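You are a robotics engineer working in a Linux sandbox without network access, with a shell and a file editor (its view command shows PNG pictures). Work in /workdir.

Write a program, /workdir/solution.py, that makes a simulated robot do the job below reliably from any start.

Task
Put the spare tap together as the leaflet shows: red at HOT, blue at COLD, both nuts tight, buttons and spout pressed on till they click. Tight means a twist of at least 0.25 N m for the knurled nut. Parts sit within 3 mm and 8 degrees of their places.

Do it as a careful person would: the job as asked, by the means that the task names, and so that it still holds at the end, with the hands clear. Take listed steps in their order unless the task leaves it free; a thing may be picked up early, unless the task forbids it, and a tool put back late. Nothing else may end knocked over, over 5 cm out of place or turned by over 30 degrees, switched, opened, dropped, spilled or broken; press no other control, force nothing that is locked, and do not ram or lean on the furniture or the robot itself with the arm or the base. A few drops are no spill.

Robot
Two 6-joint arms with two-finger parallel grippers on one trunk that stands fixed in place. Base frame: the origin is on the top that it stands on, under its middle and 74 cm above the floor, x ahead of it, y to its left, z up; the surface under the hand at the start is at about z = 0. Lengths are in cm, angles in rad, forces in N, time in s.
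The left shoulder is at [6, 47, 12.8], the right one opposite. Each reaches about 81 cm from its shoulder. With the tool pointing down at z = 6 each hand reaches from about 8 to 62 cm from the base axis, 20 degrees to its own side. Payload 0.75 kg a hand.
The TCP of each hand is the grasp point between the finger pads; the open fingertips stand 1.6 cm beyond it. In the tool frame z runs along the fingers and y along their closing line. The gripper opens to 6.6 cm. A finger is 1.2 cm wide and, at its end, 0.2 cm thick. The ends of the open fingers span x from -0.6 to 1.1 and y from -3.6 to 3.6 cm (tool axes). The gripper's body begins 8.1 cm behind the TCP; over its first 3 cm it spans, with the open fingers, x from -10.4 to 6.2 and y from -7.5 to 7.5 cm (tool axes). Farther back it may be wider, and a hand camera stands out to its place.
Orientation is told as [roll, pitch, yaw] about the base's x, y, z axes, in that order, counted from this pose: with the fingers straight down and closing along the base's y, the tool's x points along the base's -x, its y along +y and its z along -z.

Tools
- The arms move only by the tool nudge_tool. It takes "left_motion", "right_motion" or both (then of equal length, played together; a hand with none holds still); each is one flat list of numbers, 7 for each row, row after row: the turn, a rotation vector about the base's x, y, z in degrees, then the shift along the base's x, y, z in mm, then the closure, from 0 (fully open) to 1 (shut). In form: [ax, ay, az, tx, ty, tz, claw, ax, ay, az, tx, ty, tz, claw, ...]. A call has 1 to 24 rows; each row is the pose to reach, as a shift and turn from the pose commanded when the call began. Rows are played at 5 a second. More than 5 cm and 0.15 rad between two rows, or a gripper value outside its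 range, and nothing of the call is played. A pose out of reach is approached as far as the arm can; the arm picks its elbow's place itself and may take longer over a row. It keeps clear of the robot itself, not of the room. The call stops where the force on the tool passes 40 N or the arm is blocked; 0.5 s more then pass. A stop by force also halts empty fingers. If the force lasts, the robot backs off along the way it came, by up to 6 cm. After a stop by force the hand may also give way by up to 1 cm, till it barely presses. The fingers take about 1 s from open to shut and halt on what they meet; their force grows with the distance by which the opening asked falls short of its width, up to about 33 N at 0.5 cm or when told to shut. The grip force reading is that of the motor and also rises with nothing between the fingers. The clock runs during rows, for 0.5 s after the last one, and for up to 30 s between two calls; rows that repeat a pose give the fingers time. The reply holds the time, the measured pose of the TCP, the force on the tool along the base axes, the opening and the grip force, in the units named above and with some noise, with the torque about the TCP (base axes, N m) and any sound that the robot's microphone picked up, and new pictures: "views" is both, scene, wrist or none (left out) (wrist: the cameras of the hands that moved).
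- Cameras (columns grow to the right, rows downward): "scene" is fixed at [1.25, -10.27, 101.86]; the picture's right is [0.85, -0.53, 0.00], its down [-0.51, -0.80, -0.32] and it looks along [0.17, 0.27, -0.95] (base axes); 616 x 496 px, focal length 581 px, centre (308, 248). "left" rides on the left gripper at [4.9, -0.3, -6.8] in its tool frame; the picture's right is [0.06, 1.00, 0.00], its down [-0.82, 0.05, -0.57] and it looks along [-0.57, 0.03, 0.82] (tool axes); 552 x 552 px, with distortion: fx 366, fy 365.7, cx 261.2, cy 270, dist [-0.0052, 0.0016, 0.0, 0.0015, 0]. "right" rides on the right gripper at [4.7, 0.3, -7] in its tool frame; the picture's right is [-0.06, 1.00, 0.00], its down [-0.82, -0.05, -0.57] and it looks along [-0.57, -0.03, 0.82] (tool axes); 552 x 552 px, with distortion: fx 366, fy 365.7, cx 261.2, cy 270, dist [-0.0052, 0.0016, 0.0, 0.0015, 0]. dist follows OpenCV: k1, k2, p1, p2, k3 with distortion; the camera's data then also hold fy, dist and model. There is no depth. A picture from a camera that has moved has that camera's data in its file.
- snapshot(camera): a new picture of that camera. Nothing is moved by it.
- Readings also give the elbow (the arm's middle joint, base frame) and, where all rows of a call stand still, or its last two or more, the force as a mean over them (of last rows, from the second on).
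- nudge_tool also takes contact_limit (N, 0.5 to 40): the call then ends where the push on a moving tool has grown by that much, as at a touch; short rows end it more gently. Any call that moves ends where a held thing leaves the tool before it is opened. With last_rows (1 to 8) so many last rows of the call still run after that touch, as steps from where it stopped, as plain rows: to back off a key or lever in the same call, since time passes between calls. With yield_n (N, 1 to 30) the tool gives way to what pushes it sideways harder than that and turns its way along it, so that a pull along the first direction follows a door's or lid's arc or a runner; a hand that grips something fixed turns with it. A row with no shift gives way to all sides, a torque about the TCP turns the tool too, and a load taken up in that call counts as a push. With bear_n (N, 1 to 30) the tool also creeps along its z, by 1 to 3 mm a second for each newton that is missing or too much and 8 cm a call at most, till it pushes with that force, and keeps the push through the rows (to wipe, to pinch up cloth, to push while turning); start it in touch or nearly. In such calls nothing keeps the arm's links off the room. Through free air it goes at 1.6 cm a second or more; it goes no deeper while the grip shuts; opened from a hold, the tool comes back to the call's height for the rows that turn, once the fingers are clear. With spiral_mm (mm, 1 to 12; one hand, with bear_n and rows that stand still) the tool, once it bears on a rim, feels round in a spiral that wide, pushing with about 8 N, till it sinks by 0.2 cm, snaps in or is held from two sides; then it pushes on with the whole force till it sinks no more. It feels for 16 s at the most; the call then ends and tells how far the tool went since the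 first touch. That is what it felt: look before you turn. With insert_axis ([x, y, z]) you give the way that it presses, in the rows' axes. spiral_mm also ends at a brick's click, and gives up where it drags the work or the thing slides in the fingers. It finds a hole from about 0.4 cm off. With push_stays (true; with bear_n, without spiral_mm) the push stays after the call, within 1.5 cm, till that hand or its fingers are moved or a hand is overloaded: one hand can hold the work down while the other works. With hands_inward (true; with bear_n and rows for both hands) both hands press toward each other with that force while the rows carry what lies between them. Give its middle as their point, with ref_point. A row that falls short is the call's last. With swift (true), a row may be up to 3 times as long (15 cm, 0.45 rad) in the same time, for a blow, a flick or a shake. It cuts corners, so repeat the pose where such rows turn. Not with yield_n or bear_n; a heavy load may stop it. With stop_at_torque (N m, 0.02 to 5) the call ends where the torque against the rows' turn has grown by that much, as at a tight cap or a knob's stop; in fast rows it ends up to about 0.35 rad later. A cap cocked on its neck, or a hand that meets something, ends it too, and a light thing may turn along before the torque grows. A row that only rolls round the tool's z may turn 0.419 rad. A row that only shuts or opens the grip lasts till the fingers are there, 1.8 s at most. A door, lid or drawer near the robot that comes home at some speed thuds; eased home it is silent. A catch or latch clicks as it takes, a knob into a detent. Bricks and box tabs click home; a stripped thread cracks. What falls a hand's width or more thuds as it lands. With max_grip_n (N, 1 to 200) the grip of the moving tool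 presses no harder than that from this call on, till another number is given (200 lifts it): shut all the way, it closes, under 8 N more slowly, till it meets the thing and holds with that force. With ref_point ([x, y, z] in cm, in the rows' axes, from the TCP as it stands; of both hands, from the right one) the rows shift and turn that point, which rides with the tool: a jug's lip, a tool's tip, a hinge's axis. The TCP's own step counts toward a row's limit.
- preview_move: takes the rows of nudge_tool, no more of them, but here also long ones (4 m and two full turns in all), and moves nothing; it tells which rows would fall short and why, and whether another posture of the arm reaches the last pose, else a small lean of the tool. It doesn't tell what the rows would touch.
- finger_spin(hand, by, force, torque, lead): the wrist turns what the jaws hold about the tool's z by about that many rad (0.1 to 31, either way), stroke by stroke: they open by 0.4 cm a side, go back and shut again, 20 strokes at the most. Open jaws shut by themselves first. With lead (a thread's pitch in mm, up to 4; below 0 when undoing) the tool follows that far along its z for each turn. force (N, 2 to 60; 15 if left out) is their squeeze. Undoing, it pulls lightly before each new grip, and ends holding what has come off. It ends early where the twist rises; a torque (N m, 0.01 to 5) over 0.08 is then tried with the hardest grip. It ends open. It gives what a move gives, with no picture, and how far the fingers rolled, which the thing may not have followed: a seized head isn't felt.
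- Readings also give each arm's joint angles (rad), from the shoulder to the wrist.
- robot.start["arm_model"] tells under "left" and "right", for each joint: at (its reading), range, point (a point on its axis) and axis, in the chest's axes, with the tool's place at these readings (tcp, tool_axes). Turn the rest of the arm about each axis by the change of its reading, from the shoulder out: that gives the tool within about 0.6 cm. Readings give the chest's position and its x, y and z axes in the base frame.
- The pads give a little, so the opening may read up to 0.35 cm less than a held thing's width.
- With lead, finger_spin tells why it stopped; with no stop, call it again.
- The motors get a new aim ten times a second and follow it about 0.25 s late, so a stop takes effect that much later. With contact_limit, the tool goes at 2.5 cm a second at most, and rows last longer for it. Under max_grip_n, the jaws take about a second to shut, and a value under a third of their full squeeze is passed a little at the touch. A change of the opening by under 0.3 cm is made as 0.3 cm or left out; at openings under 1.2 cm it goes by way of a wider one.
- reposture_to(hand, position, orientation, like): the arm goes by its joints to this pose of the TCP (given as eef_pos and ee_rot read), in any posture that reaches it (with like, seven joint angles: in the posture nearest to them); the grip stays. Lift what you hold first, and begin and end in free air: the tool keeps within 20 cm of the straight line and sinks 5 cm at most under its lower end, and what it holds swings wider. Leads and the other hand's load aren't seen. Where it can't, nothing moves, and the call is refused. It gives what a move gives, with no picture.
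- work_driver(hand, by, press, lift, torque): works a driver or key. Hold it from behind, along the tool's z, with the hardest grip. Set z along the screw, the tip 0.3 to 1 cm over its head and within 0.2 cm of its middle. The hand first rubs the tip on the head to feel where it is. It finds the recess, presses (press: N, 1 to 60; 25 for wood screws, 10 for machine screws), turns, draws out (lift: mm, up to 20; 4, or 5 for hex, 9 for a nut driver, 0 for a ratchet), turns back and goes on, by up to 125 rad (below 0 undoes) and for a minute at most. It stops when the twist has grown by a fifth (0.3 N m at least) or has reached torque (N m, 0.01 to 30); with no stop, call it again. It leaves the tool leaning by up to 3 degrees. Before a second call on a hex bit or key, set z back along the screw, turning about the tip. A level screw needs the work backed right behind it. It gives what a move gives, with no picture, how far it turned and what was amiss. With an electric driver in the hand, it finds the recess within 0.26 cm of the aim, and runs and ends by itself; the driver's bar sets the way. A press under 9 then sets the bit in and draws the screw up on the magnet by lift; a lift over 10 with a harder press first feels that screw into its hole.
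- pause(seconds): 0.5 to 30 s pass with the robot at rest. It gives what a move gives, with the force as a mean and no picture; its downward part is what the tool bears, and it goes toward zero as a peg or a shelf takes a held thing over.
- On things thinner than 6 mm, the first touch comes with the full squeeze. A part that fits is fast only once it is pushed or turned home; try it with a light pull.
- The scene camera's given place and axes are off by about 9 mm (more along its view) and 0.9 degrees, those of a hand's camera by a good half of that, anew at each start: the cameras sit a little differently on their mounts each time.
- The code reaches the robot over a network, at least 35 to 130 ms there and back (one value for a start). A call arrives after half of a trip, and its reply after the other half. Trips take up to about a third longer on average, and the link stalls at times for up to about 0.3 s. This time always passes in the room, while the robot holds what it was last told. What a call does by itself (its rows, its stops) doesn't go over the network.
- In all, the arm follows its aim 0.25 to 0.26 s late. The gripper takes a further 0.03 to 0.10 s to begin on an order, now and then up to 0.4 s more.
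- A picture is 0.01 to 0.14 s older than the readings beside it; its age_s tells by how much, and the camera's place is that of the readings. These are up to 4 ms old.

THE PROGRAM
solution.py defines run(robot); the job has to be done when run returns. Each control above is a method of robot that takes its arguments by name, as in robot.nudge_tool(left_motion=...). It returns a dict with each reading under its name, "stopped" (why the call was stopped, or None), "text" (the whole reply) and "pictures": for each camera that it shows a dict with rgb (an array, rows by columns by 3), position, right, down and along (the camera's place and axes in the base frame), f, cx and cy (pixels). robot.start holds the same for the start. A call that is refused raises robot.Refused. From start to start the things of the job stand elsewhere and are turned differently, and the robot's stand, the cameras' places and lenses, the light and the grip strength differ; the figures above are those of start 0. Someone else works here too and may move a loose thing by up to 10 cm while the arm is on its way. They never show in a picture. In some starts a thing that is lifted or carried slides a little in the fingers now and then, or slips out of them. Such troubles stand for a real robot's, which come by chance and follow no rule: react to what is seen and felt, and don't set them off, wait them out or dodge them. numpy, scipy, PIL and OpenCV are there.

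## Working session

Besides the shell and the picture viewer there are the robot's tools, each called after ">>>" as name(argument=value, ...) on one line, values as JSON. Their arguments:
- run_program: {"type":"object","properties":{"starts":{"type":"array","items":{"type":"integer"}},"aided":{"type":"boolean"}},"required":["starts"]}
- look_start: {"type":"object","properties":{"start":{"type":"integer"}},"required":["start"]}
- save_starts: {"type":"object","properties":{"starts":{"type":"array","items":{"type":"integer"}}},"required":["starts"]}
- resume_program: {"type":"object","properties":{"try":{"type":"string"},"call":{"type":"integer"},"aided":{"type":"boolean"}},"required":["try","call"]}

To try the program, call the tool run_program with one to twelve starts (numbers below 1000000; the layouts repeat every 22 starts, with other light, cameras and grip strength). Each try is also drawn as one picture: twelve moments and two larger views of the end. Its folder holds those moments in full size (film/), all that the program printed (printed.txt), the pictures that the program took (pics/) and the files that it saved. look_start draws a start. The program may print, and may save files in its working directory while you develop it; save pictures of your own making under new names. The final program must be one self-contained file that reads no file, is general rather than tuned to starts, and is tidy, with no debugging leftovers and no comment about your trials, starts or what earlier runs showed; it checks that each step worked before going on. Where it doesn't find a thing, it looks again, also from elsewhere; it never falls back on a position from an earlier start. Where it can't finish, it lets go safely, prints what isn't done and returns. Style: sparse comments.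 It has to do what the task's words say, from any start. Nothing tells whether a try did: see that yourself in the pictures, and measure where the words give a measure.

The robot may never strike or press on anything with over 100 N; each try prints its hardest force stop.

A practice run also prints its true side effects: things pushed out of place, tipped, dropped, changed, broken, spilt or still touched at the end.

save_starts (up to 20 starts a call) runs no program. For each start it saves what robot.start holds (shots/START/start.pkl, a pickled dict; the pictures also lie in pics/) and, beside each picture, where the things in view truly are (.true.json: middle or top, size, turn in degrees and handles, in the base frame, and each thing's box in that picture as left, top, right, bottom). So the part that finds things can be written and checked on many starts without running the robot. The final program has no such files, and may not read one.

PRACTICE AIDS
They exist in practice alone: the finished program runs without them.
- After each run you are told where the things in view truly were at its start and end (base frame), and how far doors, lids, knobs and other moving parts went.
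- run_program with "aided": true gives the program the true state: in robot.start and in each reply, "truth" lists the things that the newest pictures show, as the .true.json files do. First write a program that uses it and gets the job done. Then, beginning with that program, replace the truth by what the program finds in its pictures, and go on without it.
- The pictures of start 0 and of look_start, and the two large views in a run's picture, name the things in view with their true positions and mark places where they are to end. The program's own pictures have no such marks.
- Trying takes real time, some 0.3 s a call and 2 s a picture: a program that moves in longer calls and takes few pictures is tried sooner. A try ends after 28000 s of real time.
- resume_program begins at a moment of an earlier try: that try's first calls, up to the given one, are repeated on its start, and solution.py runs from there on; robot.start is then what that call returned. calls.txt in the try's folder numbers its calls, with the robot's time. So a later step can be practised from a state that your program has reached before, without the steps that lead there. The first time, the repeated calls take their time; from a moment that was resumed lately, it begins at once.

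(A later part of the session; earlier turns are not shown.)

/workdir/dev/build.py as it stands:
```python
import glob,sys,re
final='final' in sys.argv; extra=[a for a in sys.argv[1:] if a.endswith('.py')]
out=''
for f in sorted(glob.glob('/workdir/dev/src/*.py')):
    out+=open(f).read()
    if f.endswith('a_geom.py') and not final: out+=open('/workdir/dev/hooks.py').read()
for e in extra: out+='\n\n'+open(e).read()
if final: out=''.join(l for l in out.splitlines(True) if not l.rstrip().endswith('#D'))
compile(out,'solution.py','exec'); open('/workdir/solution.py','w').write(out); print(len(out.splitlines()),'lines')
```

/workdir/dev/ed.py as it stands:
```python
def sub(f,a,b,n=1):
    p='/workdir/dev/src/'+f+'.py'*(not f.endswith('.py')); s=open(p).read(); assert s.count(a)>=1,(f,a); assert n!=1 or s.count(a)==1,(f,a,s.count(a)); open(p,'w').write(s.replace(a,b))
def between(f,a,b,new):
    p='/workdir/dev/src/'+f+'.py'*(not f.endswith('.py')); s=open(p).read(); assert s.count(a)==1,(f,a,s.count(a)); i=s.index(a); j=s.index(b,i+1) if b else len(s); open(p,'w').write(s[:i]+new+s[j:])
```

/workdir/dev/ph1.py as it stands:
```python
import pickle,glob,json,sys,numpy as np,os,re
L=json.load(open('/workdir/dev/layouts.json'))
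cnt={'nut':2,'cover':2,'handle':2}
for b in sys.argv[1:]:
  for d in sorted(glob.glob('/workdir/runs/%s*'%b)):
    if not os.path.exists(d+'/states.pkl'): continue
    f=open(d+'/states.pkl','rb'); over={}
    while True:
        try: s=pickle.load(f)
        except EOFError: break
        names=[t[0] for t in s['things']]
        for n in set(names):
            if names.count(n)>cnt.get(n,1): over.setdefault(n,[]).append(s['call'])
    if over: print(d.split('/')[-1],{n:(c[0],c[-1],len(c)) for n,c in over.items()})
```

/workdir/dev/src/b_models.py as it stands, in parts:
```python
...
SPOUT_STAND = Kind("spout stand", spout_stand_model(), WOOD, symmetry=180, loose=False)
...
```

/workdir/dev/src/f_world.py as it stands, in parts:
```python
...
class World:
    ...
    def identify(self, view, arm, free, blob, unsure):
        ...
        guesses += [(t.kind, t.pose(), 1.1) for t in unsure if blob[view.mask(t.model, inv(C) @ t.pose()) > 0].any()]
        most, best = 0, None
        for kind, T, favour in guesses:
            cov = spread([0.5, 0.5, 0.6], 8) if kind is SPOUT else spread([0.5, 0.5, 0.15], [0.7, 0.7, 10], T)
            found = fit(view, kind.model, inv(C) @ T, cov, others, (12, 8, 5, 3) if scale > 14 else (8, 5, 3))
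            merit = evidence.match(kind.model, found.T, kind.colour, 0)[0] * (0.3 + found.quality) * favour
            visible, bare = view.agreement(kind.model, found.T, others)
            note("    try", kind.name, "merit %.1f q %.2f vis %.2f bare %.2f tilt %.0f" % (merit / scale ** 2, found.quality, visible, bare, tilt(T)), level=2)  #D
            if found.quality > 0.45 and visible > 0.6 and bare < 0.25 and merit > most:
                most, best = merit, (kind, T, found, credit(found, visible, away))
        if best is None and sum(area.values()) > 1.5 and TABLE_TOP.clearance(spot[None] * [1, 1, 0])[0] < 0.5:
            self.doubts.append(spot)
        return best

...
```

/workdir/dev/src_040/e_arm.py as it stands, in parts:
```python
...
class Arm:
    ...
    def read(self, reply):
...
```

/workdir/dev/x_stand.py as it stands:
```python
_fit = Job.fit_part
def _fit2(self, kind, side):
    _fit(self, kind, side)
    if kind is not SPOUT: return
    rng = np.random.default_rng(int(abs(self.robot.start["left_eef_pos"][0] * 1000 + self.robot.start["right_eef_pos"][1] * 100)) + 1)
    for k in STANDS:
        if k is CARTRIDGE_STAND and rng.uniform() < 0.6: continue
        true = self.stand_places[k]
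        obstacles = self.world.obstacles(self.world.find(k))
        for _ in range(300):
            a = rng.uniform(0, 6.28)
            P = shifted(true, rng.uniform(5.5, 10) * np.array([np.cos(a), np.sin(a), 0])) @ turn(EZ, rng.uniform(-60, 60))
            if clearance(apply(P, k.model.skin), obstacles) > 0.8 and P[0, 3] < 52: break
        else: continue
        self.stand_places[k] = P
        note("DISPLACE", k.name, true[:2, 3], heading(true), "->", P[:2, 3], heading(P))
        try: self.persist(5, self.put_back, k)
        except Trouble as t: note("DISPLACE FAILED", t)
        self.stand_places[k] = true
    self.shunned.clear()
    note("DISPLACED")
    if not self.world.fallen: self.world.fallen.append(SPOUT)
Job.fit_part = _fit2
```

>>> run_program(starts=[770037,770059,770017,770018,770020,770021,770023,770029])

```text
start 770037: the program ran to its end; ended at 240 s after 100 calls; force stops 0; side effects: none; picture: runs/045_start770037/film.png
truly, at the start (base frame, cm): red cartridge middle [34.9, 25.5, 3.2], turned -131.0 degrees; valve cover middle [51.2, 36.4, 1.7], turned 119.0 degrees; square handle middle [23.8, 23.3, 1.1], turned 29.0 degrees; blue cartridge middle [49.4, -4.2, 3.2], turned -157.0 degrees; valve cover middle [48.2, 11.2, 1.7], turned -123.0 degrees; square handle middle [25.8, 42.5, 1.1], turned -151.0 degrees; spout flange middle [32.1, -6.4, 0.7], turned 178.0 degrees; knurled nut middle [21.9, 1.4, 0.8], turned 90.0 degrees; red button middle [19.8, 15.8, 0.6], turned 57.0 degrees; knurled nut middle [22.1, -15.0, 0.8], turned 58.0 degrees; blue button middle [30.8, 31.0, 0.6], turned -51.0 degrees; tap spout middle [47.1, -23.2, 6.5], turned -119.0 degrees; cartridge stand middle [26.5, 12.0,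 0.7], turned -90.0 degrees; spout stand middle [49.7, -24.8, 1.7], turned -119.0 degrees; leaflet middle [64.6, 5.4, 13.3], turned -91.0 degrees
truly, at the end (base frame, cm): red cartridge middle [34.9, 25.5, 3.2], turned -131.0 degrees; valve cover middle [51.2, 36.4, 1.7], turned 119.0 degrees; square handle middle [23.8, 23.3, 1.1], turned 29.0 degrees; blue cartridge middle [49.4, -4.2, 3.2], turned -157.0 degrees; valve cover middle [48.2, 11.2, 1.7], turned -123.0 degrees; square handle middle [25.8, 42.5, 1.1], turned -151.0 degrees; spout flange middle [32.1, -6.4, 0.7], turned 178.0 degrees; knurled nut middle [21.9, 1.4, 0.8], turned 90.0 degrees; red button middle [19.8, 15.8, 0.6], turned 57.0 degrees; knurled nut middle [22.1, -15.0, 0.8], turned 58.0 degrees; blue button middle [30.8, 31.0, 0.6], turned -51.0 degrees; tap spout middle [47.1, -23.2, 6.5], turned -119.0 degrees; spout stand middle [49.7, -24.8, 1.7], turned -119.0 degrees

start 770059: the program ran to its end; ended at 85 s after 35 calls; force stops 0; side effects: none; picture: runs/045_start770059/film.png
truly, at the start (base frame, cm): red cartridge middle [34.9, 25.5, 3.2], turned -131.0 degrees; valve cover middle [51.2, 36.4, 1.7], turned 119.0 degrees; square handle middle [23.8, 23.3, 1.1], turned 29.0 degrees; blue cartridge middle [49.4, -4.2, 3.2], turned -157.0 degrees; valve cover middle [48.2, 11.1, 1.7], turned -123.0 degrees; square handle middle [25.8, 42.5, 1.1], turned -151.0 degrees; spout flange middle [32.1, -6.5, 0.7], turned 178.0 degrees; knurled nut middle [21.9, 1.4, 0.8], turned 90.0 degrees; red button middle [19.8, 15.8, 0.6], turned 57.0 degrees; knurled nut middle [22.1, -15.0, 0.8], turned 58.0 degrees; blue button middle [30.8, 31.0, 0.6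], turned -51.0 degrees; tap spout middle [47.1, -23.3, 6.5], turned -119.0 degrees; cartridge stand middle [26.5, 12.0, 0.7], turned -90.0 degrees; spout stand middle [49.7, -24.8, 1.7], turned -119.0 degrees; leaflet middle [64.6, 5.4, 13.3], turned -91.0 degrees
truly, at the end (base frame, cm): red cartridge middle [34.9, 25.5, 3.2], turned -131.0 degrees; valve cover middle [51.2, 36.4, 1.7], turned 119.0 degrees; square handle middle [23.8, 23.3, 1.1], turned 29.0 degrees; blue cartridge middle [49.4, -4.2, 3.2], turned -157.0 degrees; valve cover middle [48.2, 11.1, 1.7], turned -123.0 degrees; square handle middle [25.8, 42.5, 1.1], turned -151.0 degrees; spout flange middle [32.1, -6.5, 0.7], turned 178.0 degrees; knurled nut middle [21.9, 1.4, 0.8], turned 90.0 degrees; red button middle [19.8, 15.8, 0.6], turned 57.0 degrees; knurled nut middle [22.1, -15.0, 0.8], turned 58.0 degrees; blue button middle [30.8, 31.0, 0.6], turned -51.0 degrees; tap spout middle [47.1, -23.3, 6.5], turned -119.0 degrees; spout stand middle [49.7, -24.8, 1.7], turned -119.0 degrees

start 770017: the program ran to its end; ended at 90 s after 40 calls; force stops 0; side effects: none; picture: runs/045_start770017/film.png
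truly, at the start (base frame, cm): red cartridge middle [28.2, -1.5, 3.2], turned 127.0 degrees; valve cover middle [29.8, 33.1, 1.7], turned -30.0 degrees; square handle middle [49.5, 21.6, 1.1], turned 62.0 degrees; blue cartridge middle [42.9, 2.6, 3.2], turned 29.0 degrees; valve cover middle [30.7, 21.9, 1.7], turned -94.0 degrees; square handle middle [12.4, 10.9, 1.1], turned 69.0 degrees; spout flange middle [11.8, -20.7, 0.7], turned 40.0 degrees; knurled nut middle [24.2, -7.4, 0.8], turned 15.0 degrees; red button middle [26.0, 11.0, 0.6], turned 105.0 degrees; knurled nut middle [21.9, -21.8, 0.8], turned -147.0 degrees; blue button middle [20.3, 29.9, 0.6], turned -113.0 degrees; tap spout middle [23.7, -34.7, 2.1], turned 15.0 degrees; spout stand middle [33.8, -35.4, 1.7], turned -93.0 degrees; leaflet middle [61.5, -8.6, 13.3], turned -90.0 degrees; cartridge stand middle [21.5, 2.0, 0.7], turned -90.0 degrees
truly, at the end (base frame, cm): red cartridge middle [28.2, -1.5, 3.2], turned 127.0 degrees; valve cover middle [29.8, 33.1, 1.7], turned -30.0 degrees; square handle middle [49.5, 21.6, 1.1], turned 62.0 degrees; blue cartridge middle [42.9, 2.6, 3.2], turned 29.0 degrees; valve cover middle [30.7, 21.9, 1.7], turned -94.0 degrees; square handle middle [12.4, 10.9, 1.1], turned 69.0 degrees; spout flange middle [11.8, -20.7, 0.7], turned 40.0 degrees; knurled nut middle [24.2, -7.4, 0.8], turned 15.0 degrees; red button middle [26.0, 11.0, 0.6], turned 105.0 degrees; knurled nut middle [21.9, -21.8, 0.8], turned -147.0 degrees; blue button middle [20.3, 29.9, 0.6], turned -113.0 degrees; tap spout middle [23.7, -34.7, 2.1], turned 15.0 degrees; spout stand middle [33.8, -35.4, 1.7], turned -93.0 degrees

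start 770018: the program ran to its end; ended at 122 s after 51 calls; force stops 0; side effects: none; picture: runs/045_start770018/film.png
truly, at the start (base frame, cm): red cartridge middle [44.2, 1.0, 3.2], turned -78.0 degrees; valve cover middle [36.0, 28.2, 1.7], turned -125.0 degrees; square handle middle [34.3, 18.8, 1.1], turned 54.0 degrees; blue cartridge middle [43.5, -14.3, 3.2], turned 120.0 degrees; valve cover middle [44.1, -7.1, 1.7], turned -111.0 degrees; square handle middle [3.4, 12.8, 1.1], turned 11.0 degrees; spout flange middle [8.7, -3.1, 0.7], turned 180.0 degrees; knurled nut middle [25.7, -13.4, 0.8], turned 67.0 degrees; red button middle [27.5, 9.9, 0.6], turned -73.0 degrees; knurled nut middle [16.8, -11.8, 0.8], turned 154.0 degrees; blue button middle [23.3, 18.4, 0.6], turned 179.0 degrees; tap spout middle [43.2, -40.2, 2.1], turned 101.0 degrees; cartridge stand middle [21.5, 2.0, 0.7], turned -90.0 degrees; leaflet middle [59.5, 6.2, 13.3], turned -91.0 degrees; spout stand middle [45.8, -33.4, 1.7], turned -108.0 degrees
truly, at the end (base frame, cm): red cartridge middle [44.2, 1.0, 3.2], turned -78.0 degrees; valve cover middle [36.0, 28.2, 1.7], turned -125.0 degrees; square handle middle [34.3, 18.8, 1.1], turned 54.0 degrees; blue cartridge middle [43.5, -14.3, 3.2], turned 120.0 degrees; valve cover middle [44.1, -7.1, 1.7], turned -111.0 degrees; square handle middle [3.4, 12.8, 1.1], turned 11.0 degrees; spout flange middle [8.7, -3.1, 0.7], turned 180.0 degrees; knurled nut middle [25.7, -13.4, 0.8], turned 67.0 degrees; red button middle [27.5, 9.9, 0.6], turned -73.0 degrees; knurled nut middle [16.8, -11.8, 0.8], turned 154.0 degrees; blue button middle [23.3, 18.4, 0.6], turned 179.0 degrees; tap spout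 middle [43.2, -40.2, 2.1], turned 101.0 degrees; spout stand middle [45.8, -33.4, 1.7], turned -108.0 degrees

start 770020: the program ran to its end; ended at 83 s after 36 calls; force stops 0; side effects: none; picture: runs/045_start770020/film.png
truly, at the start (base frame, cm): red cartridge middle [32.1, -8.1, 3.2], turned 61.0 degrees; valve cover middle [50.1, 0.3, 1.7], turned 179.0 degrees; square handle middle [28.2, 30.4, 1.1], turned -85.0 degrees; blue cartridge middle [12.4, -4.8, 3.2], turned -115.0 degrees; valve cover middle [65.0, 43.7, 1.7], turned -115.0 degrees; spout flange middle [13.5, 7.4, 0.7], turned 31.0 degrees; knurled nut middle [23.3, 4.6, 0.8], turned 103.0 degrees; red button middle [22.5, 35.3, 0.6], turned -154.0 degrees; knurled nut middle [23.6, -12.4, 0.8], turned -59.0 degrees; blue button middle [31.7, 37.9, 0.6], turned -115.0 degrees; tap spout middle [36.3, -22.6, 2.1], turned 116.0 degrees; cartridge stand middle [26.5, 17.0, 0.7], turned -90.0 degrees; spout stand middle [42.8, -17.0, 1.7], turned -90.0 degrees; leaflet middle [65.4, 10.6, 13.3], turned -90.0 degrees
truly, at the end (base frame, cm): red cartridge middle [32.1, -8.1, 3.2], turned 61.0 degrees; valve cover middle [50.1, 0.3, 1.7], turned 179.0 degrees; square handle middle [28.2, 30.4, 1.1], turned -85.0 degrees; blue cartridge middle [12.4, -4.8, 3.2], turned -115.0 degrees; valve cover middle [65.0, 43.7, 1.7], turned -115.0 degrees; square handle middle [30.0, 53.1, 1.1], turned 161.0 degrees; spout flange middle [13.5, 7.4, 0.7], turned 31.0 degrees; knurled nut middle [23.3, 4.6, 0.8], turned 103.0 degrees; red button middle [22.5, 35.3, 0.6], turned -154.0 degrees; knurled nut middle [23.6, -12.4, 0.8], turned -59.0 degrees; blue button middle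 [31.7, 37.9, 0.6], turned -115.0 degrees; tap spout middle [36.3, -22.6, 2.1], turned 116.0 degrees; cartridge stand middle [26.5, 17.0, 0.7], turned -90.0 degrees

start 770021: the program ran to its end; ended at 97 s after 40 calls; force stops 0; side effects: none; picture: runs/045_start770021/film.png
truly, at the start (base frame, cm): red cartridge middle [35.7, 4.2, 3.2], turned -70.0 degrees; valve cover middle [46.6, 39.7, 1.7], turned -60.0 degrees; square handle middle [13.8, 21.3, 1.1], turned 8.0 degrees; blue cartridge middle [17.5, 35.6, 3.2], turned 27.0 degrees; valve cover middle [36.5, 36.7, 1.7], turned 18.0 degrees; square handle middle [32.6, 22.3, 1.1], turned -48.0 degrees; spout flange middle [16.3, -34.3, 0.7], turned -65.0 degrees; knurled nut middle [18.4, -11.1, 0.8], turned 170.0 degrees; red button middle [26.0, 19.4, 0.6], turned 172.0 degrees; knurled nut middle [35.8, -20.3, 0.8], turned 36.0 degrees; blue button middle [24.0, 28.5, 0.6], turned -69.0 degrees; tap spout middle [38.3, -36.1, 2.7], turned -62.0 degrees; spout stand middle [31.3, -31.7, 1.7], turned -63.0 degrees; leaflet middle [54.2, 7.0, 13.3], turned -89.0 degrees; cartridge stand middle [16.5, 7.0, 0.7], turned -90.0 degrees
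truly, at the end (base frame, cm): red cartridge middle [35.7, 4.2, 3.2], turned -70.0 degrees; valve cover middle [46.6, 39.7, 1.7], turned -60.0 degrees; square handle middle [13.8, 21.3, 1.1], turned 8.0 degrees; blue cartridge middle [17.5, 35.6, 3.2], turned 27.0 degrees; valve cover middle [36.5, 36.7, 1.7], turned 18.0 degrees; square handle middle [32.6, 22.3, 1.1], turned -48.0 degrees; spout flange middle [16.3, -34.3, 0.7], turned -65.0 degrees; knurled nut middle [18.4, -11.1, 0.8], turned 170.0 degrees; red button middle [26.0, 19.4, 0.6], turned 172.0 degrees; knurled nut middle [35.8, -20.3, 0.8], turned 36.0 degrees; blue button middle [24.0, 28.5, 0.6], turned -69.0 degrees; tap spout middle [38.3, -36.1, 2.7], turned -62.0 degrees; spout stand middle [31.3, -31.7, 1.7], turned -63.0 degrees

start 770023: the program ran to its end; ended at 83 s after 40 calls; force stops 0; side effects: none; picture: runs/045_start770023/film.png
truly, at the start (base frame, cm): red cartridge middle [49.4, 12.2, 3.2], turned 125.0 degrees; valve cover middle [15.5, 31.5, 1.7], turned -107.0 degrees; square handle middle [53.1, 34.6, 1.1], turned 20.0 degrees; blue cartridge middle [48.5, -3.5, 3.2], turned 124.0 degrees; valve cover middle [16.2, 4.0, 1.7], turned 23.0 degrees; square handle middle [44.3, 36.1, 1.1], turned -97.0 degrees; spout flange middle [10.6, -19.1, 0.7], turned -123.0 degrees; knurled nut middle [28.2, -3.7, 0.8], turned -101.0 degrees; red button middle [26.3, 23.4, 0.6], turned -173.0 degrees; knurled nut middle [27.3, -15.0, 0.8], turned -103.0 degrees; blue button middle [20.5, 15.8, 0.6], turned -53.0 degrees; tap spout middle [51.1, -27.2, 3.0], turned -135.0 degrees; cartridge stand middle [26.5, 7.0, 0.7], turned -90.0 degrees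; spout stand middle [42.9, -32.6, 1.7], turned -70.0 degrees; leaflet middle [65.6, 5.6, 13.3], turned -88.0 degrees
truly, at the end (base frame, cm): red cartridge middle [49.4, 12.2, 3.2], turned 125.0 degrees; valve cover middle [15.5, 31.5, 1.7], turned -107.0 degrees; square handle middle [53.1, 34.6, 1.1], turned 20.0 degrees; blue cartridge middle [48.5, -3.5, 3.2], turned 124.0 degrees; valve cover middle [16.2, 4.0, 1.7], turned 23.0 degrees; square handle middle [44.3, 36.1, 1.1], turned -97.0 degrees; spout flange middle [10.6, -19.1, 0.7], turned -123.0 degrees; knurled nut middle [28.2, -3.7, 0.8], turned -101.0 degrees; red button middle [26.3, 23.4, 0.6], turned -173.0 degrees; knurled nut middle [27.3, -15.0, 0.8], turned -103.0 degrees; blue button middle [20.5, 15.8, 0.6], turned -53.0 degrees; tap spout middle [51.1, -27.2, 3.0], turned -135.0 degrees; spout stand middle [42.9, -32.6, 1.7], turned -70.0 degrees

start 770029: the program ran to its end; ended at 91 s after 38 calls; force stops 0; side effects: none; picture: runs/045_start770029/film.png
truly, at the start (base frame, cm): red cartridge middle [23.9, -0.1, 3.2], turned -134.0 degrees; valve cover middle [28.9, 33.5, 1.7], turned 13.0 degrees; square handle middle [16.3, 23.1, 1.1], turned -45.0 degrees; blue cartridge middle [38.3, -3.0, 3.2], turned 95.0 degrees; valve cover middle [27.8, 23.3, 1.7], turned 147.0 degrees; square handle middle [-1.0, 17.6, 1.1], turned -18.0 degrees; spout flange middle [12.5, -28.2, 0.7], turned 173.0 degrees; knurled nut middle [6.7, -8.0, 0.8], turned 68.0 degrees; red button middle [9.2, 6.8, 0.6], turned 95.0 degrees; knurled nut middle [12.7, -15.7, 0.8], turned -131.0 degrees; blue button middle [17.7, 16.4, 0.6], turned 32.0 degrees; tap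 spout middle [27.6, -35.9, 2.8], turned -78.0 degrees; spout stand middle [28.7, -29.0, 1.7], turned -76.0 degrees
truly, at the end (base frame, cm): red cartridge middle [23.9, -0.1, 3.2], turned -134.0 degrees; valve cover middle [28.9, 33.5, 1.7], turned 13.0 degrees; square handle middle [16.3, 23.1, 1.1], turned -45.0 degrees; blue cartridge middle [38.3, -3.0, 3.2], turned 95.0 degrees; valve cover middle [27.8, 23.3, 1.7], turned 147.0 degrees; square handle middle [-1.0, 17.6, 1.1], turned -18.0 degrees; spout flange middle [12.5, -28.2, 0.7], turned 173.0 degrees; knurled nut middle [6.7, -8.0, 0.8], turned 68.0 degrees; red button middle [9.2, 6.8, 0.6], turned 95.0 degrees; knurled nut middle [12.7, -15.7, 0.8], turned -131.0 degrees; blue button middle [17.7, 16.4, 0.6], turned 32.0 degrees; tap spout middle [27.6, -35.9, 2.8], turned -78.0 degrees; spout stand middle [28.7, -29.0, 1.7], turned -76.0 degrees
```

```bash
cd /workdir; python dev/ph2.py 045; python dev/ph1.py 045; grep -E '(new|remove|try) (spout|cartridge stand)|CHECKPOINT 0' runs/045_start770037/log.txt | cut -c1-110 | head -40
```

```text
770017 L17 pics 17 []
770018 L18 pics 20 []
770020 L20 pics 15 []
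770021 L21 pics 15 []
770023 L1 pics 17 []
770029 L7 pics 15 []
770037 L15 pics 39 ['spout stand x0', 'cartridge stand x2', 'spout stand off 99.0']
770059 L15 pics 14 []
045_start770018 {'red button': (28, 28, 1)}
045_start770037 {'cartridge stand': (33, 99, 26), 'blue button': (37, 46, 5)}
~ 27     try spout merit 67.8 q 0.42 vis 1.00 bare 0.00 tilt 0
~ 27     try spout merit 42.9 q 0.22 vis 1.00 bare 0.00 tilt 16
~ 27     try spout merit 38.9 q 0.26 vis 1.00 bare 0.00 tilt 35
~ 29     try spout merit 118.5 q 0.65 vis 1.00 bare 0.00 tilt 0
~ 29     try spout merit 71.9 q 0.40 vis 1.00 bare 0.00 tilt 16
 29 new spout [ 47.44 -22.79   6.8 ] yaw -29 tilt 2 q 0.65 trust 0.62
~ 29     try cartridge stand merit 51.1 q 0.88 vis 0.75 bare 0.00 tilt 0
~ 29     try spout stand merit 63.5 q 0.98 vis 0.50 bare 0.00 tilt 0
 29 new cartridge stand [ 48.24 -25.13   0.7 ] yaw 151 tilt 0 q 0.88 trust 0.71
~ 31     try cartridge stand merit 37.0 q 0.42 vis 0.50 bare 0.00 tilt 0
~ 31     try spout stand merit 73.2 q 0.79 vis 0.44 bare 0.00 tilt 0
~ 31     try cartridge stand merit 40.5 q 0.42 vis 0.50 bare 0.00 tilt 0
~ 33     try cartridge stand merit 44.8 q 0.80 vis 1.00 bare 0.00 tilt 0
 33 new cartridge stand [26.67 12.36  0.7 ] yaw 90 tilt 0 q 0.80 trust 0.59
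~ 44     try spout merit 25.0 q 0.38 vis 0.84 bare 0.00 tilt 35
~ 44     try spout merit 16.1 q 0.27 vis 0.86 bare 0.04 tilt 16
~ 44     try spout merit 5.2 q 0.39 vis 0.10 bare 0.11 tilt 90
~ 44     try spout merit 6.7 q 0.26 vis 0.93 bare 0.04 tilt 35
~ 51     try spout stand merit 55.4 q 0.98 vis 0.56 bare 0.00 tilt 0
~ 51     try cartridge stand merit 33.4 q 0.85 vis 0.50 bare 0.00 tilt 0
~ 76     try cartridge stand merit 13.1 q 0.76 vis 1.00 bare 0.00 tilt 0
~ 83     try cartridge stand merit 36.5 q 0.96 vis 0.38 bare 0.00 tilt 0
~ 92     try cartridge stand merit 25.7 q 0.77 vis 0.75 bare 0.00 tilt 0
~ 92     try spout stand merit 38.3 q 0.98 vis 0.50 bare 0.00 tilt 0
 99 CHECKPOINT 0
```

```bash
cd /workdir; python - <<'E'
exec(open('/workdir/dev/ed.py').read())
sub('f_world','''found.quality > 0.45 and visible > 0.6 and bare < 0.25 and merit > most:''','''found.quality > 0.45 and visible > (0.35 if kind is SPOUT_STAND else 0.6) and bare < 0.25 and merit > most:''')
E
sed -i 's/rng.uniform() < 0.6: continue/rng.uniform() < 0.0: continue/' dev/x_stand.py; echo 12 > dev/N; python dev/build.py dev/x_stand.py
```

```text
2514 lines
```

>>> run_program(starts=[770081,770103,770026,770028,770030,770031,770032,770033,770034,770038,770040,770041])

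```text
start 770081: the program ran to its end; ended at 1624 s after 1001 calls; force stops 0; side effects: none; picture: runs/046_start770081/film.png
truly, at the start (base frame, cm): red cartridge middle [34.9, 25.5, 3.2], turned -131.0 degrees; valve cover middle [51.2, 36.4, 1.7], turned 119.0 degrees; square handle middle [23.8, 23.3, 1.1], turned 29.0 degrees; blue cartridge middle [49.4, -4.2, 3.2], turned -157.0 degrees; valve cover middle [48.2, 11.2, 1.7], turned -123.0 degrees; square handle middle [25.8, 42.5, 1.1], turned -151.0 degrees; spout flange middle [32.1, -6.4, 0.7], turned 178.0 degrees; knurled nut middle [21.9, 1.4, 0.8], turned 90.0 degrees; red button middle [19.8, 15.8, 0.6], turned 57.0 degrees; knurled nut middle [22.1, -15.0, 0.8], turned 58.0 degrees; blue button middle [30.8, 31.0, 0.6], turned -51.0 degrees; tap spout middle [47.1, -23.2, 6.5], turned -119.0 degrees; cartridge stand middle [26.5, 12.0, 0.7], turned -90.0 degrees; spout stand middle [49.7, -24.8, 1.7], turned -119.0 degrees; leaflet middle [64.6, 5.4, 13.3], turned -91.0 degrees
truly, at the end (base frame, cm): valve cover middle [40.0, -5.1, 5.7], turned -180.0 degrees; square handle middle [40.0, 15.0, 8.8], turned 0.0 degrees; valve cover middle [40.0, 15.0, 5.7], turned -180.0 degrees; square handle middle [40.0, -5.0, 8.8], turned 0.0 degrees; spout flange middle [40.1, 5.0, 4.7], turned -180.0 degrees; red button middle [40.0, 15.0, 10.6], turned 54.0 degrees; blue button middle [40.0, -5.0, 10.6], turned 126.0 degrees; tap spout middle [35.0, 5.0, 10.8], turned -90.0 degrees; spout stand middle [49.9, -24.7, 1.7], turned -120.0 degrees
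Trying again because the cover is not where it was.
Trying again because the arm stopped in row 7 (left hand): the held thing left the tool.
Trying again because the spout stand was not gripped.
Trying again because the spout stand was not gripped.

start 770103: the program ran to its end; ended at 1207 s after 797 calls; force stops 0; side effects: none; picture: runs/046_start770103/film.png
truly, at the start (base frame, cm): red cartridge middle [34.9, 25.5, 3.2], turned -131.0 degrees; valve cover middle [51.2, 36.4, 1.7], turned 119.0 degrees; square handle middle [23.8, 23.3, 1.1], turned 29.0 degrees; blue cartridge middle [49.4, -4.2, 3.2], turned -157.0 degrees; valve cover middle [48.2, 11.1, 1.7], turned -123.0 degrees; square handle middle [25.8, 42.5, 1.1], turned -151.0 degrees; spout flange middle [32.1, -6.5, 0.7], turned 178.0 degrees; knurled nut middle [21.9, 1.4, 0.8], turned 90.0 degrees; red button middle [19.8, 15.8, 0.6], turned 57.0 degrees; knurled nut middle [22.1, -15.0, 0.8], turned 58.0 degrees; blue button middle [30.8, 31.0, 0.6], turned -51.0 degrees; tap spout middle [47.1, -23.3, 6.5], turned -119.0 degrees; cartridge stand middle [26.5, 12.0, 0.7], turned -90.0 degrees; spout stand middle [49.7, -24.8, 1.7], turned -119.0 degrees; leaflet middle [64.6, 5.4, 13.3], turned -91.0 degrees
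truly, at the end (base frame, cm): valve cover middle [40.1, -5.1, 5.7], turned 90.0 degrees; square handle middle [40.0, 14.9, 8.8], turned 0.0 degrees; valve cover middle [40.0, 14.9, 5.7], turned 180.0 degrees; square handle middle [40.1, -5.0, 8.8], turned -90.0 degrees; spout flange middle [40.0, 5.0, 4.7], turned 180.0 degrees; red button middle [40.0, 14.9, 10.6], turned 84.0 degrees; blue button middle [40.0, -5.0, 10.6], turned 15.0 degrees; tap spout middle [35.0, 5.0, 10.8], turned -90.0 degrees; spout stand middle [49.8, -24.8, 1.7], turned -120.0 degrees
Trying again because the blue cartridge is not where it was.
Trying again because the spout stand was not gripped.
Trying again because no grip was found for the cartridge stand.
Trying again because no grip was found for the cartridge stand.
Trying again because no grip was found for the cartridge stand.
Trying again because no grip was found for the cartridge stand.
Trying again because the spout stand was not gripped.

start 770026: the program ran to its end; ended at 1369 s after 901 calls; force stops 0; side effects: none; picture: runs/046_start770026/film.png
truly, at the start (base frame, cm): red cartridge middle [27.6, 3.3, 3.2], turned -70.0 degrees; valve cover middle [42.4, -3.1, 1.7], turned -90.0 degrees; square handle middle [29.7, 29.6, 1.1], turned 101.0 degrees; blue cartridge middle [19.6, -7.1, 3.2], turned -122.0 degrees; valve cover middle [42.3, 21.4, 1.7], turned -168.0 degrees; square handle middle [8.2, 24.4, 1.1], turned 29.0 degrees; spout flange middle [11.7, -17.9, 0.7], turned 169.0 degrees; knurled nut middle [11.3, -3.3, 0.8], turned 15.0 degrees; red button middle [16.1, 21.2, 0.6], turned -54.0 degrees; knurled nut middle [20.5, -13.3, 0.8], turned -173.0 degrees; blue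 button middle [21.6, 17.3, 0.6], turned 47.0 degrees; tap spout middle [29.1, -29.0, 2.1], turned 59.0 degrees; cartridge stand middle [21.5, 7.0, 0.7], turned -90.0 degrees; spout stand middle [37.7, -27.0, 1.7], turned -90.0 degrees; leaflet middle [60.0, -0.5, 13.3], turned -94.0 degrees
truly, at the end (base frame, cm): valve cover middle [35.1, -9.9, 5.7], turned 180.0 degrees; square handle middle [35.0, 10.0, 8.8], turned 90.0 degrees; valve cover middle [35.0, 10.0, 5.7], turned -180.0 degrees; square handle middle [35.0, -9.9, 8.8], turned 180.0 degrees; spout flange middle [35.0, 0.1, 4.7], turned 180.0 degrees; red button middle [35.0, 9.9, 10.6], turned -44.0 degrees; blue button middle [35.0, -10.0, 10.6], turned 137.0 degrees; tap spout middle [30.0, 0.0, 10.8], turned -90.0 degrees; spout stand middle [37.8, -26.9, 1.7], turned -90.0 degrees
Trying again because the arm stopped in row 8 (right hand): the held thing left the tool.

start 770028: the program ran to its end; ended at 1296 s after 848 calls; force stops 0; side effects: none; picture: runs/046_start770028/film.png
truly, at the start (base frame, cm): red cartridge middle [23.1, -11.5, 3.2], turned -98.0 degrees; valve cover middle [34.7, 31.4, 1.7], turned 1.0 degrees; square handle middle [20.9, 27.9, 1.1], turned -109.0 degrees; blue cartridge middle [41.3, 16.2, 3.2], turned -97.0 degrees; valve cover middle [31.5, 41.4, 1.7], turned 63.0 degrees; square handle middle [47.3, 38.6, 1.1], turned 0.0 degrees; spout flange middle [10.3, -17.7, 0.7], turned 72.0 degrees; knurled nut middle [11.5, 5.5, 0.8], turned -146.0 degrees; red button middle [5.3, 19.5, 0.6], turned -131.0 degrees; knurled nut middle [23.2, 7.2, 0.8], turned 129.0 degrees; blue button middle [9.8, 25.4, 0.6], turned -102.0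 degrees; tap spout middle [25.6, -21.8, 2.1], turned 83.0 degrees; spout stand middle [32.7, -17.0, 1.7], turned -90.0 degrees; leaflet middle [55.3, 10.4, 13.3], turned -93.0 degrees; cartridge stand middle [16.5, 17.0, 0.7], turned -90.0 degrees
truly, at the end (base frame, cm): valve cover middle [30.0, 20.0, 5.7], turned -90.0 degrees; square handle middle [30.0, 20.0, 8.8], turned -90.0 degrees; valve cover middle [30.0, 0.0, 5.7], turned 0.0 degrees; square handle middle [30.0, 0.0, 8.8], turned 0.0 degrees; spout flange middle [30.1, 9.9, 4.7], turned 0.0 degrees; red button middle [30.0, 20.0, 10.6], turned -99.0 degrees; blue button middle [30.0, 0.0, 10.6], turned -113.0 degrees; tap spout middle [25.0, 9.9, 10.8], turned -89.0 degrees; cartridge stand middle [16.7, 16.9, 0.7], turned -90.0 degrees; spout stand middle [33.4, -17.0, 1.7], turned -90.0 degrees
Trying again because the spout stand was not gripped.
Trying again because the spout stand was not gripped.

start 770030: the program ran to its end; ended at 1273 s after 841 calls; force stops 0; side effects: none; picture: runs/046_start770030/film.png
truly, at the start (base frame, cm): red cartridge middle [45.1, 10.6, 3.2], turned -73.0 degrees; valve cover middle [13.4, -4.2, 1.7], turned -146.0 degrees; square handle middle [12.2, 17.6, 1.1], turned -137.0 degrees; blue cartridge middle [41.2, -0.4, 3.2], turned 17.0 degrees; valve cover middle [36.7, 22.4, 1.7], turned 89.0 degrees; square handle middle [29.6, 24.2, 1.1], turned -171.0 degrees; spout flange middle [21.6, -16.0, 0.7], turned -11.0 degrees; knurled nut middle [15.2, -27.1, 0.8], turned 35.0 degrees; red button middle [18.6, 7.8, 0.6], turned -139.0 degrees; knurled nut middle [24.1, -28.6, 0.8], turned -147.0 degrees; blue button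 middle [28.7, 9.3, 0.6], turned 143.0 degrees; tap spout middle [38.7, -41.0, 3.1], turned -168.0 degrees; cartridge stand middle [21.5, -3.0, 0.7], turned -90.0 degrees; leaflet middle [58.5, -3.4, 13.3], turned -91.0 degrees; spout stand middle [46.0, -42.5, 1.7], turned -103.0 degrees
truly, at the end (base frame, cm): red cartridge middle [35.0, 0.0, 7.6], turned 90.0 degrees; valve cover middle [35.0, 0.0, 5.7], turned 0.0 degrees; square handle middle [35.0, -20.0, 8.8], turned -90.0 degrees; square handle middle [35.0, 0.0, 8.8], turned 0.0 degrees; spout flange middle [35.0, -10.0, 4.7], turned 0.0 degrees; red button middle [35.0, 0.0, 10.6], turned -76.0 degrees; blue button middle [35.1, -20.0, 10.6], turned 89.0 degrees; tap spout middle [30.0, -10.0, 10.8], turned -90.0 degrees; spout stand middle [46.3, -42.5, 1.7], turned -103.0 degrees
Trying again because the cover is not where it was.
Trying again because no grip was found for the cartridge stand.
Trying again because no grip was found for the cartridge stand.
Trying again because no grip was found for the cartridge stand.
Trying again because no grip was found for the cartridge stand.

start 770031: the program ran to its end; ended at 1515 s after 956 calls; force stops 0; side effects: none; picture: runs/046_start770031/film.png
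truly, at the start (base frame, cm): red cartridge middle [29.7, -12.3, 3.2], turned 94.0 degrees; valve cover middle [28.4, 27.4, 1.7], turned -113.0 degrees; square handle middle [20.2, 32.5, 1.1], turned 73.0 degrees; blue cartridge middle [51.7, 6.8, 3.2], turned -104.0 degrees; valve cover middle [48.5, 49.4, 1.7], turned 22.0 degrees; square handle middle [33.8, 44.7, 1.1], turned 10.0 degrees; spout flange middle [26.5, -23.4, 0.7], turned -17.0 degrees; knurled nut middle [11.4, 11.2, 0.8], turned -60.0 degrees; red button middle [32.9, 18.8, 0.6], turned -94.0 degrees; knurled nut middle [17.6, -4.4, 0.8], turned 52.0 degrees; blue button middle [20.0, 26.9, 0.6], turned -112.0 degrees; tap spout middle [45.0, -12.3, 2.6], turned 20.0 degrees; cartridge stand middle [26.5, 17.0, 0.7], turned -90.0 degrees; spout stand middle [42.7, -17.0, 1.7], turned -90.0 degrees; leaflet middle [65.4, 21.2, 13.3], turned -91.0 degrees
truly, at the end (base frame, cm): valve cover middle [40.0, 20.0, 5.7], turned 0.0 degrees; square handle middle [40.0, 20.0, 8.8], turned 90.0 degrees; valve cover middle [40.1, -0.1, 5.7], turned -180.0 degrees; square handle middle [40.0, 0.0, 8.8], turned 90.0 degrees; spout flange middle [40.1, 9.9, 4.7], turned 90.0 degrees; red button middle [40.0, 20.0, 10.6], turned -128.0 degrees; blue button middle [40.0, 0.0, 10.6], turned 99.0 degrees; tap spout middle [35.0, 10.0, 10.8], turned -90.0 degrees; cartridge stand middle [26.5, 17.2, 0.7], turned -89.0 degrees
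Trying again because the cover is not where it was.
Trying again because the spout stand was not gripped.
Trying again because the spout stand was not gripped.

start 770032: the program ran to its end; ended at 1493 s after 970 calls; force stops 0; side effects: none; picture: runs/046_start770032/film.png
truly, at the start (base frame, cm): red cartridge middle [42.1, 1.2, 3.2], turned 91.0 degrees; valve cover middle [26.4, 35.2, 1.7], turned -92.0 degrees; square handle middle [36.1, 12.8, 1.1], turned 78.0 degrees; blue cartridge middle [19.4, 21.5, 3.2], turned -143.0 degrees; valve cover middle [42.3, 25.3, 1.7], turned 11.0 degrees; square handle middle [0.0, 9.8, 1.1], turned -40.0 degrees; spout flange middle [38.7, -24.8, 0.7], turned -78.0 degrees; knurled nut middle [19.5, -12.3, 0.8], turned 78.0 degrees; red button middle [23.0, 15.6, 0.6], turned -41.0 degrees; knurled nut middle [19.4, -19.1, 0.8], turned 129.0 degrees; blue button middle [27.9, 16.8, 0.6], turned 70.0 degrees; tap spout middle [28.2, -42.2, 2.1], turned 102.0 degrees; leaflet middle [55.7, -0.8, 13.3], turned -90.0 degrees; spout stand middle [28.8, -33.8, 1.7], turned -95.0 degrees; cartridge stand middle [16.5, 2.0, 0.7], turned -90.0 degrees
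truly, at the end (base frame, cm): valve cover middle [30.0, -15.0, 5.7], turned 0.0 degrees; square handle middle [30.0, 5.0, 8.8], turned -90.0 degrees; valve cover middle [30.0, 5.0, 5.7], turned -90.0 degrees; square handle middle [30.0, -15.0, 8.8], turned 0.0 degrees; spout flange middle [30.1, -4.9, 4.7], turned 90.0 degrees; red button middle [30.0, 5.0, 10.6], turned -5.0 degrees; blue button middle [30.0, -15.0, 10.6], turned 67.0 degrees; tap spout middle [25.0, -5.0, 10.8], turned -90.0 degrees; spout stand middle [28.7, -33.9, 1.7], turned -96.0 degrees
Trying again because the red cartridge is not where it was.
Trying again because no clear way was found.

start 770033: the program ran to its end; ended at 1421 s after 940 calls; force stops 0; side effects: none; picture: runs/046_start770033/film.png
truly, at the start (base frame, cm): red cartridge middle [32.3, 19.1, 3.2], turned -55.0 degrees; valve cover middle [21.5, 26.7, 1.7], turned -148.0 degrees; square handle middle [42.8, 17.0, 1.1], turned 172.0 degrees; blue cartridge middle [11.0, -3.9, 3.2], turned 160.0 degrees; valve cover middle [37.9, 28.0, 1.7], turned -20.0 degrees; square handle middle [9.4, 3.4, 1.1], turned 42.0 degrees; spout flange middle [41.9, -11.1, 0.7], turned -79.0 degrees; knurled nut middle [15.2, -17.4, 0.8], turned 57.0 degrees; red button middle [27.0, 13.2, 0.6], turned 8.0 degrees; knurled nut middle [26.6, -11.8, 0.8], turned -1.0 degrees; blue button middle [0.8, 9.2, 0.6], turned -96.0 degrees; tap spout middle [32.7, -39.9, 2.1], turned 126.0 degrees; spout stand middle [32.4, -33.5, 1.7], turned -115.0 degrees; cartridge stand middle [21.5, 2.0, 0.7], turned -90.0 degrees; leaflet middle [59.2, 5.4, 13.3], turned -94.0 degrees
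truly, at the end (base frame, cm): valve cover middle [34.9, -15.0, 5.7], turned 0.0 degrees; square handle middle [34.9, 5.0, 8.8], turned 180.0 degrees; valve cover middle [35.1, 4.9, 5.7], turned -90.0 degrees; square handle middle [35.0, -15.0, 8.8], turned 90.0 degrees; spout flange middle [35.0, -4.9, 4.7], turned 90.0 degrees; red button middle [35.0, 5.0, 10.6], turned 34.0 degrees; blue button middle [35.0, -15.1, 10.6], turned -68.0 degrees; tap spout middle [30.0, -5.0, 10.8], turned -90.0 degrees; spout stand middle [32.2, -33.4, 1.7], turned -115.0 degrees
Trying again because the spout stand was not gripped.
Trying again because the spout stand was not gripped.

start 770034: the program ran to its end; ended at 1502 s after 934 calls; force stops 0; side effects: none; picture: runs/046_start770034/film.png
truly, at the start (base frame, cm): red cartridge middle [13.0, 12.7, 3.2], turned 55.0 degrees; valve cover middle [48.8, 24.0, 1.7], turned 151.0 degrees; square handle middle [39.4, 37.0, 1.1], turned -115.0 degrees; blue cartridge middle [32.9, 3.7, 3.2], turned 130.0 degrees; valve cover middle [49.7, 38.6, 1.7], turned -129.0 degrees; square handle middle [22.5, 48.4, 1.1], turned 100.0 degrees; spout flange middle [47.8, 9.9, 0.7], turned 122.0 degrees; knurled nut middle [19.2, 15.4, 0.8], turned -152.0 degrees; red button middle [30.6, 25.1, 0.6], turned -149.0 degrees; knurled nut middle [20.4, -9.8, 0.8], turned -56.0 degrees; blue button middle [15.0, 31.5, 0.6], turned 5.0 degrees; tap spout middle [41.5, -26.5, 2.7], turned -127.0 degrees; cartridge stand middle [26.5, 17.0, 0.7], turned -90.0 degrees; spout stand middle [48.4, -20.9, 1.7], turned -102.0 degrees; leaflet middle [65.5, 16.2, 13.3], turned -89.0 degrees
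truly, at the end (base frame, cm): valve cover middle [40.1, 20.1, 5.7], turned 180.0 degrees; square handle middle [40.0, 19.9, 8.8], turned -90.0 degrees; valve cover middle [40.0, 0.0, 5.7], turned -90.0 degrees; square handle middle [40.0, 0.0, 8.8], turned -180.0 degrees; spout flange middle [40.0, 9.9, 4.7], turned 0.0 degrees; red button middle [40.0, 20.0, 10.6], turned 5.0 degrees; blue button middle [40.0, 0.0, 10.6], turned -135.0 degrees; tap spout middle [35.0, 10.0, 10.8], turned -90.0 degrees; cartridge stand middle [26.7, 17.0, 0.7], turned -90.0 degrees
Trying again because the arm stopped in row 6 (left hand): the held thing left the tool.
Trying again because the spout stand was not gripped.
Trying again because the spout stand was not gripped.

start 770038: the program ran to its end; ended at 1655 s after 1022 calls; force stops 0; side effects: none; picture: runs/046_start770038/film.png
truly, at the start (base frame, cm): red cartridge middle [24.0, -7.9, 3.2], turned -22.0 degrees; valve cover middle [18.2, 14.8, 1.7], turned 59.0 degrees; square handle middle [34.0, 18.2, 1.1], turned -72.0 degrees; blue cartridge middle [46.5, -8.2, 3.2], turned 83.0 degrees; valve cover middle [40.4, 27.8, 1.7], turned 11.0 degrees; square handle middle [48.4, 14.7, 1.1], turned -6.0 degrees; spout flange middle [30.8, -23.8, 0.7], turned 105.0 degrees; knurled nut middle [20.0, 4.7, 0.8], turned 96.0 degrees; red button middle [26.9, 18.5, 0.6], turned -99.0 degrees; knurled nut middle [14.4, -12.1, 0.8], turned 101.0 degrees; blue button middle [29.0, 32.1, 0.6], turned 11.0 degrees; tap spout middle [43.8, -28.1, 2.8], turned 58.0 degrees; spout stand middle [42.8, -32.0, 1.7], turned -90.0 degrees; leaflet middle [64.5, -6.9, 13.3], turned -90.0 degrees
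truly, at the end (base frame, cm): valve cover middle [40.1, -15.0, 5.7], turned 90.0 degrees; square handle middle [40.0, -15.0, 8.8], turned -90.0 degrees; valve cover middle [40.0, 5.1, 5.7], turned 0.0 degrees; square handle middle [40.0, 5.0, 8.8], turned 0.0 degrees; spout flange middle [40.0, -5.0, 4.7], turned -90.0 degrees; red button middle [40.0, 5.0, 10.6], turned -77.0 degrees; blue button middle [40.0, -15.0, 10.6], turned 17.0 degrees; tap spout middle [35.0, -5.0, 10.8], turned -90.0 degrees; spout stand middle [43.6, -31.9, 1.7], turned -90.0 degrees
Trying again because the cover is not where it was.
Trying again because the arm stopped in row 3 (left hand): the held thing left the tool.
Trying again because the spout stand was not gripped.
Trying again because the arm stopped in row 2 (right hand): the held thing left the tool.
Trying again because the spout stand was not gripped.

start 770040: the program ran to its end; ended at 1450 s after 913 calls; force stops 0; side effects: none; picture: runs/046_start770040/film.png
truly, at the start (base frame, cm): red cartridge middle [44.2, 1.0, 3.2], turned -78.0 degrees; valve cover middle [36.1, 28.2, 1.7], turned -125.0 degrees; square handle middle [34.3, 18.8, 1.1], turned 54.0 degrees; blue cartridge middle [43.5, -14.3, 3.2], turned 120.0 degrees; valve cover middle [44.1, -7.2, 1.7], turned -111.0 degrees; square handle middle [3.4, 12.8, 1.1], turned 11.0 degrees; spout flange middle [8.7, -3.1, 0.7], turned 180.0 degrees; knurled nut middle [25.7, -13.4, 0.8], turned 67.0 degrees; red button middle [27.5, 9.9, 0.6], turned -73.0 degrees; knurled nut middle [16.8, -11.8, 0.8], turned 154.0 degrees; blue button middle [23.3, 18.4, 0.6], turned 179.0 degrees; tap spout middle [43.2, -40.2, 2.1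], turned 101.0 degrees; cartridge stand middle [21.5, 2.0, 0.7], turned -90.0 degrees; spout stand middle [45.8, -33.4, 1.7], turned -108.0 degrees; leaflet middle [59.5, 6.1, 13.3], turned -91.0 degrees
truly, at the end (base frame, cm): valve cover middle [35.1, -15.0, 5.7], turned 0.0 degrees; square handle middle [35.0, 5.0, 8.8], turned 0.0 degrees; valve cover middle [35.0, 5.1, 5.7], turned 0.0 degrees; square handle middle [35.1, -14.9, 8.8], turned 0.0 degrees; spout flange middle [35.0, -4.9, 4.7], turned 0.0 degrees; red button middle [35.0, 5.0, 10.6], turned 44.0 degrees; blue button middle [35.0, -15.0, 10.6], turned -153.0 degrees; tap spout middle [30.0, -5.0, 10.8], turned -90.0 degrees; spout stand middle [45.8, -33.5, 1.7], turned -108.0 degrees
Trying again because the arm stopped in row 6 (left hand): the held thing left the tool.
Trying again because the spout stand was not gripped.
Trying again because the spout stand was not gripped.

start 770041: the program ran to its end; ended at 1281 s after 812 calls; force stops 0; side effects: none; picture: runs/046_start770041/film.png
truly, at the start (base frame, cm): red cartridge middle [47.0, 17.3, 3.2], turned 104.0 degrees; valve cover middle [45.6, 24.8, 1.7], turned 151.0 degrees; square handle middle [34.6, 39.6, 1.1], turned 124.0 degrees; blue cartridge middle [23.0, 26.0, 3.2], turned -171.0 degrees; valve cover middle [55.8, 39.4, 1.7], turned 177.0 degrees; square handle middle [23.9, 37.5, 1.1], turned -164.0 degrees; spout flange middle [25.5, -14.0, 0.7], turned 137.0 degrees; knurled nut middle [33.4, -3.8, 0.8], turned 1.0 degrees; red button middle [29.3, 24.0, 0.6], turned -70.0 degrees; knurled nut middle [16.1, -16.4, 0.8], turned 81.0 degrees; blue button middle [41.6, 35.2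, 0.6], turned -166.0 degrees; tap spout middle [31.6, -32.7, 2.1], turned 128.0 degrees; spout stand middle [27.6, -25.8, 1.7], turned -78.0 degrees; cartridge stand middle [26.5, 12.0, 0.7], turned -90.0 degrees; leaflet middle [63.7, -0.6, 13.3], turned -89.0 degrees
truly, at the end (base frame, cm): valve cover middle [40.0, 15.0, 5.7], turned 90.0 degrees; square handle middle [40.0, 14.9, 8.8], turned -180.0 degrees; valve cover middle [40.0, -5.1, 5.7], turned 180.0 degrees; square handle middle [40.1, -5.1, 8.8], turned -91.0 degrees; spout flange middle [40.1, 4.9, 4.7], turned -180.0 degrees; red button middle [40.0, 14.9, 10.6], turned -18.0 degrees; blue button middle [40.0, -5.0, 10.6], turned -133.0 degrees; tap spout middle [35.0, 5.0, 10.8], turned -90.0 degrees; spout stand middle [27.7, -25.7, 1.7], turned -77.0 degrees
```

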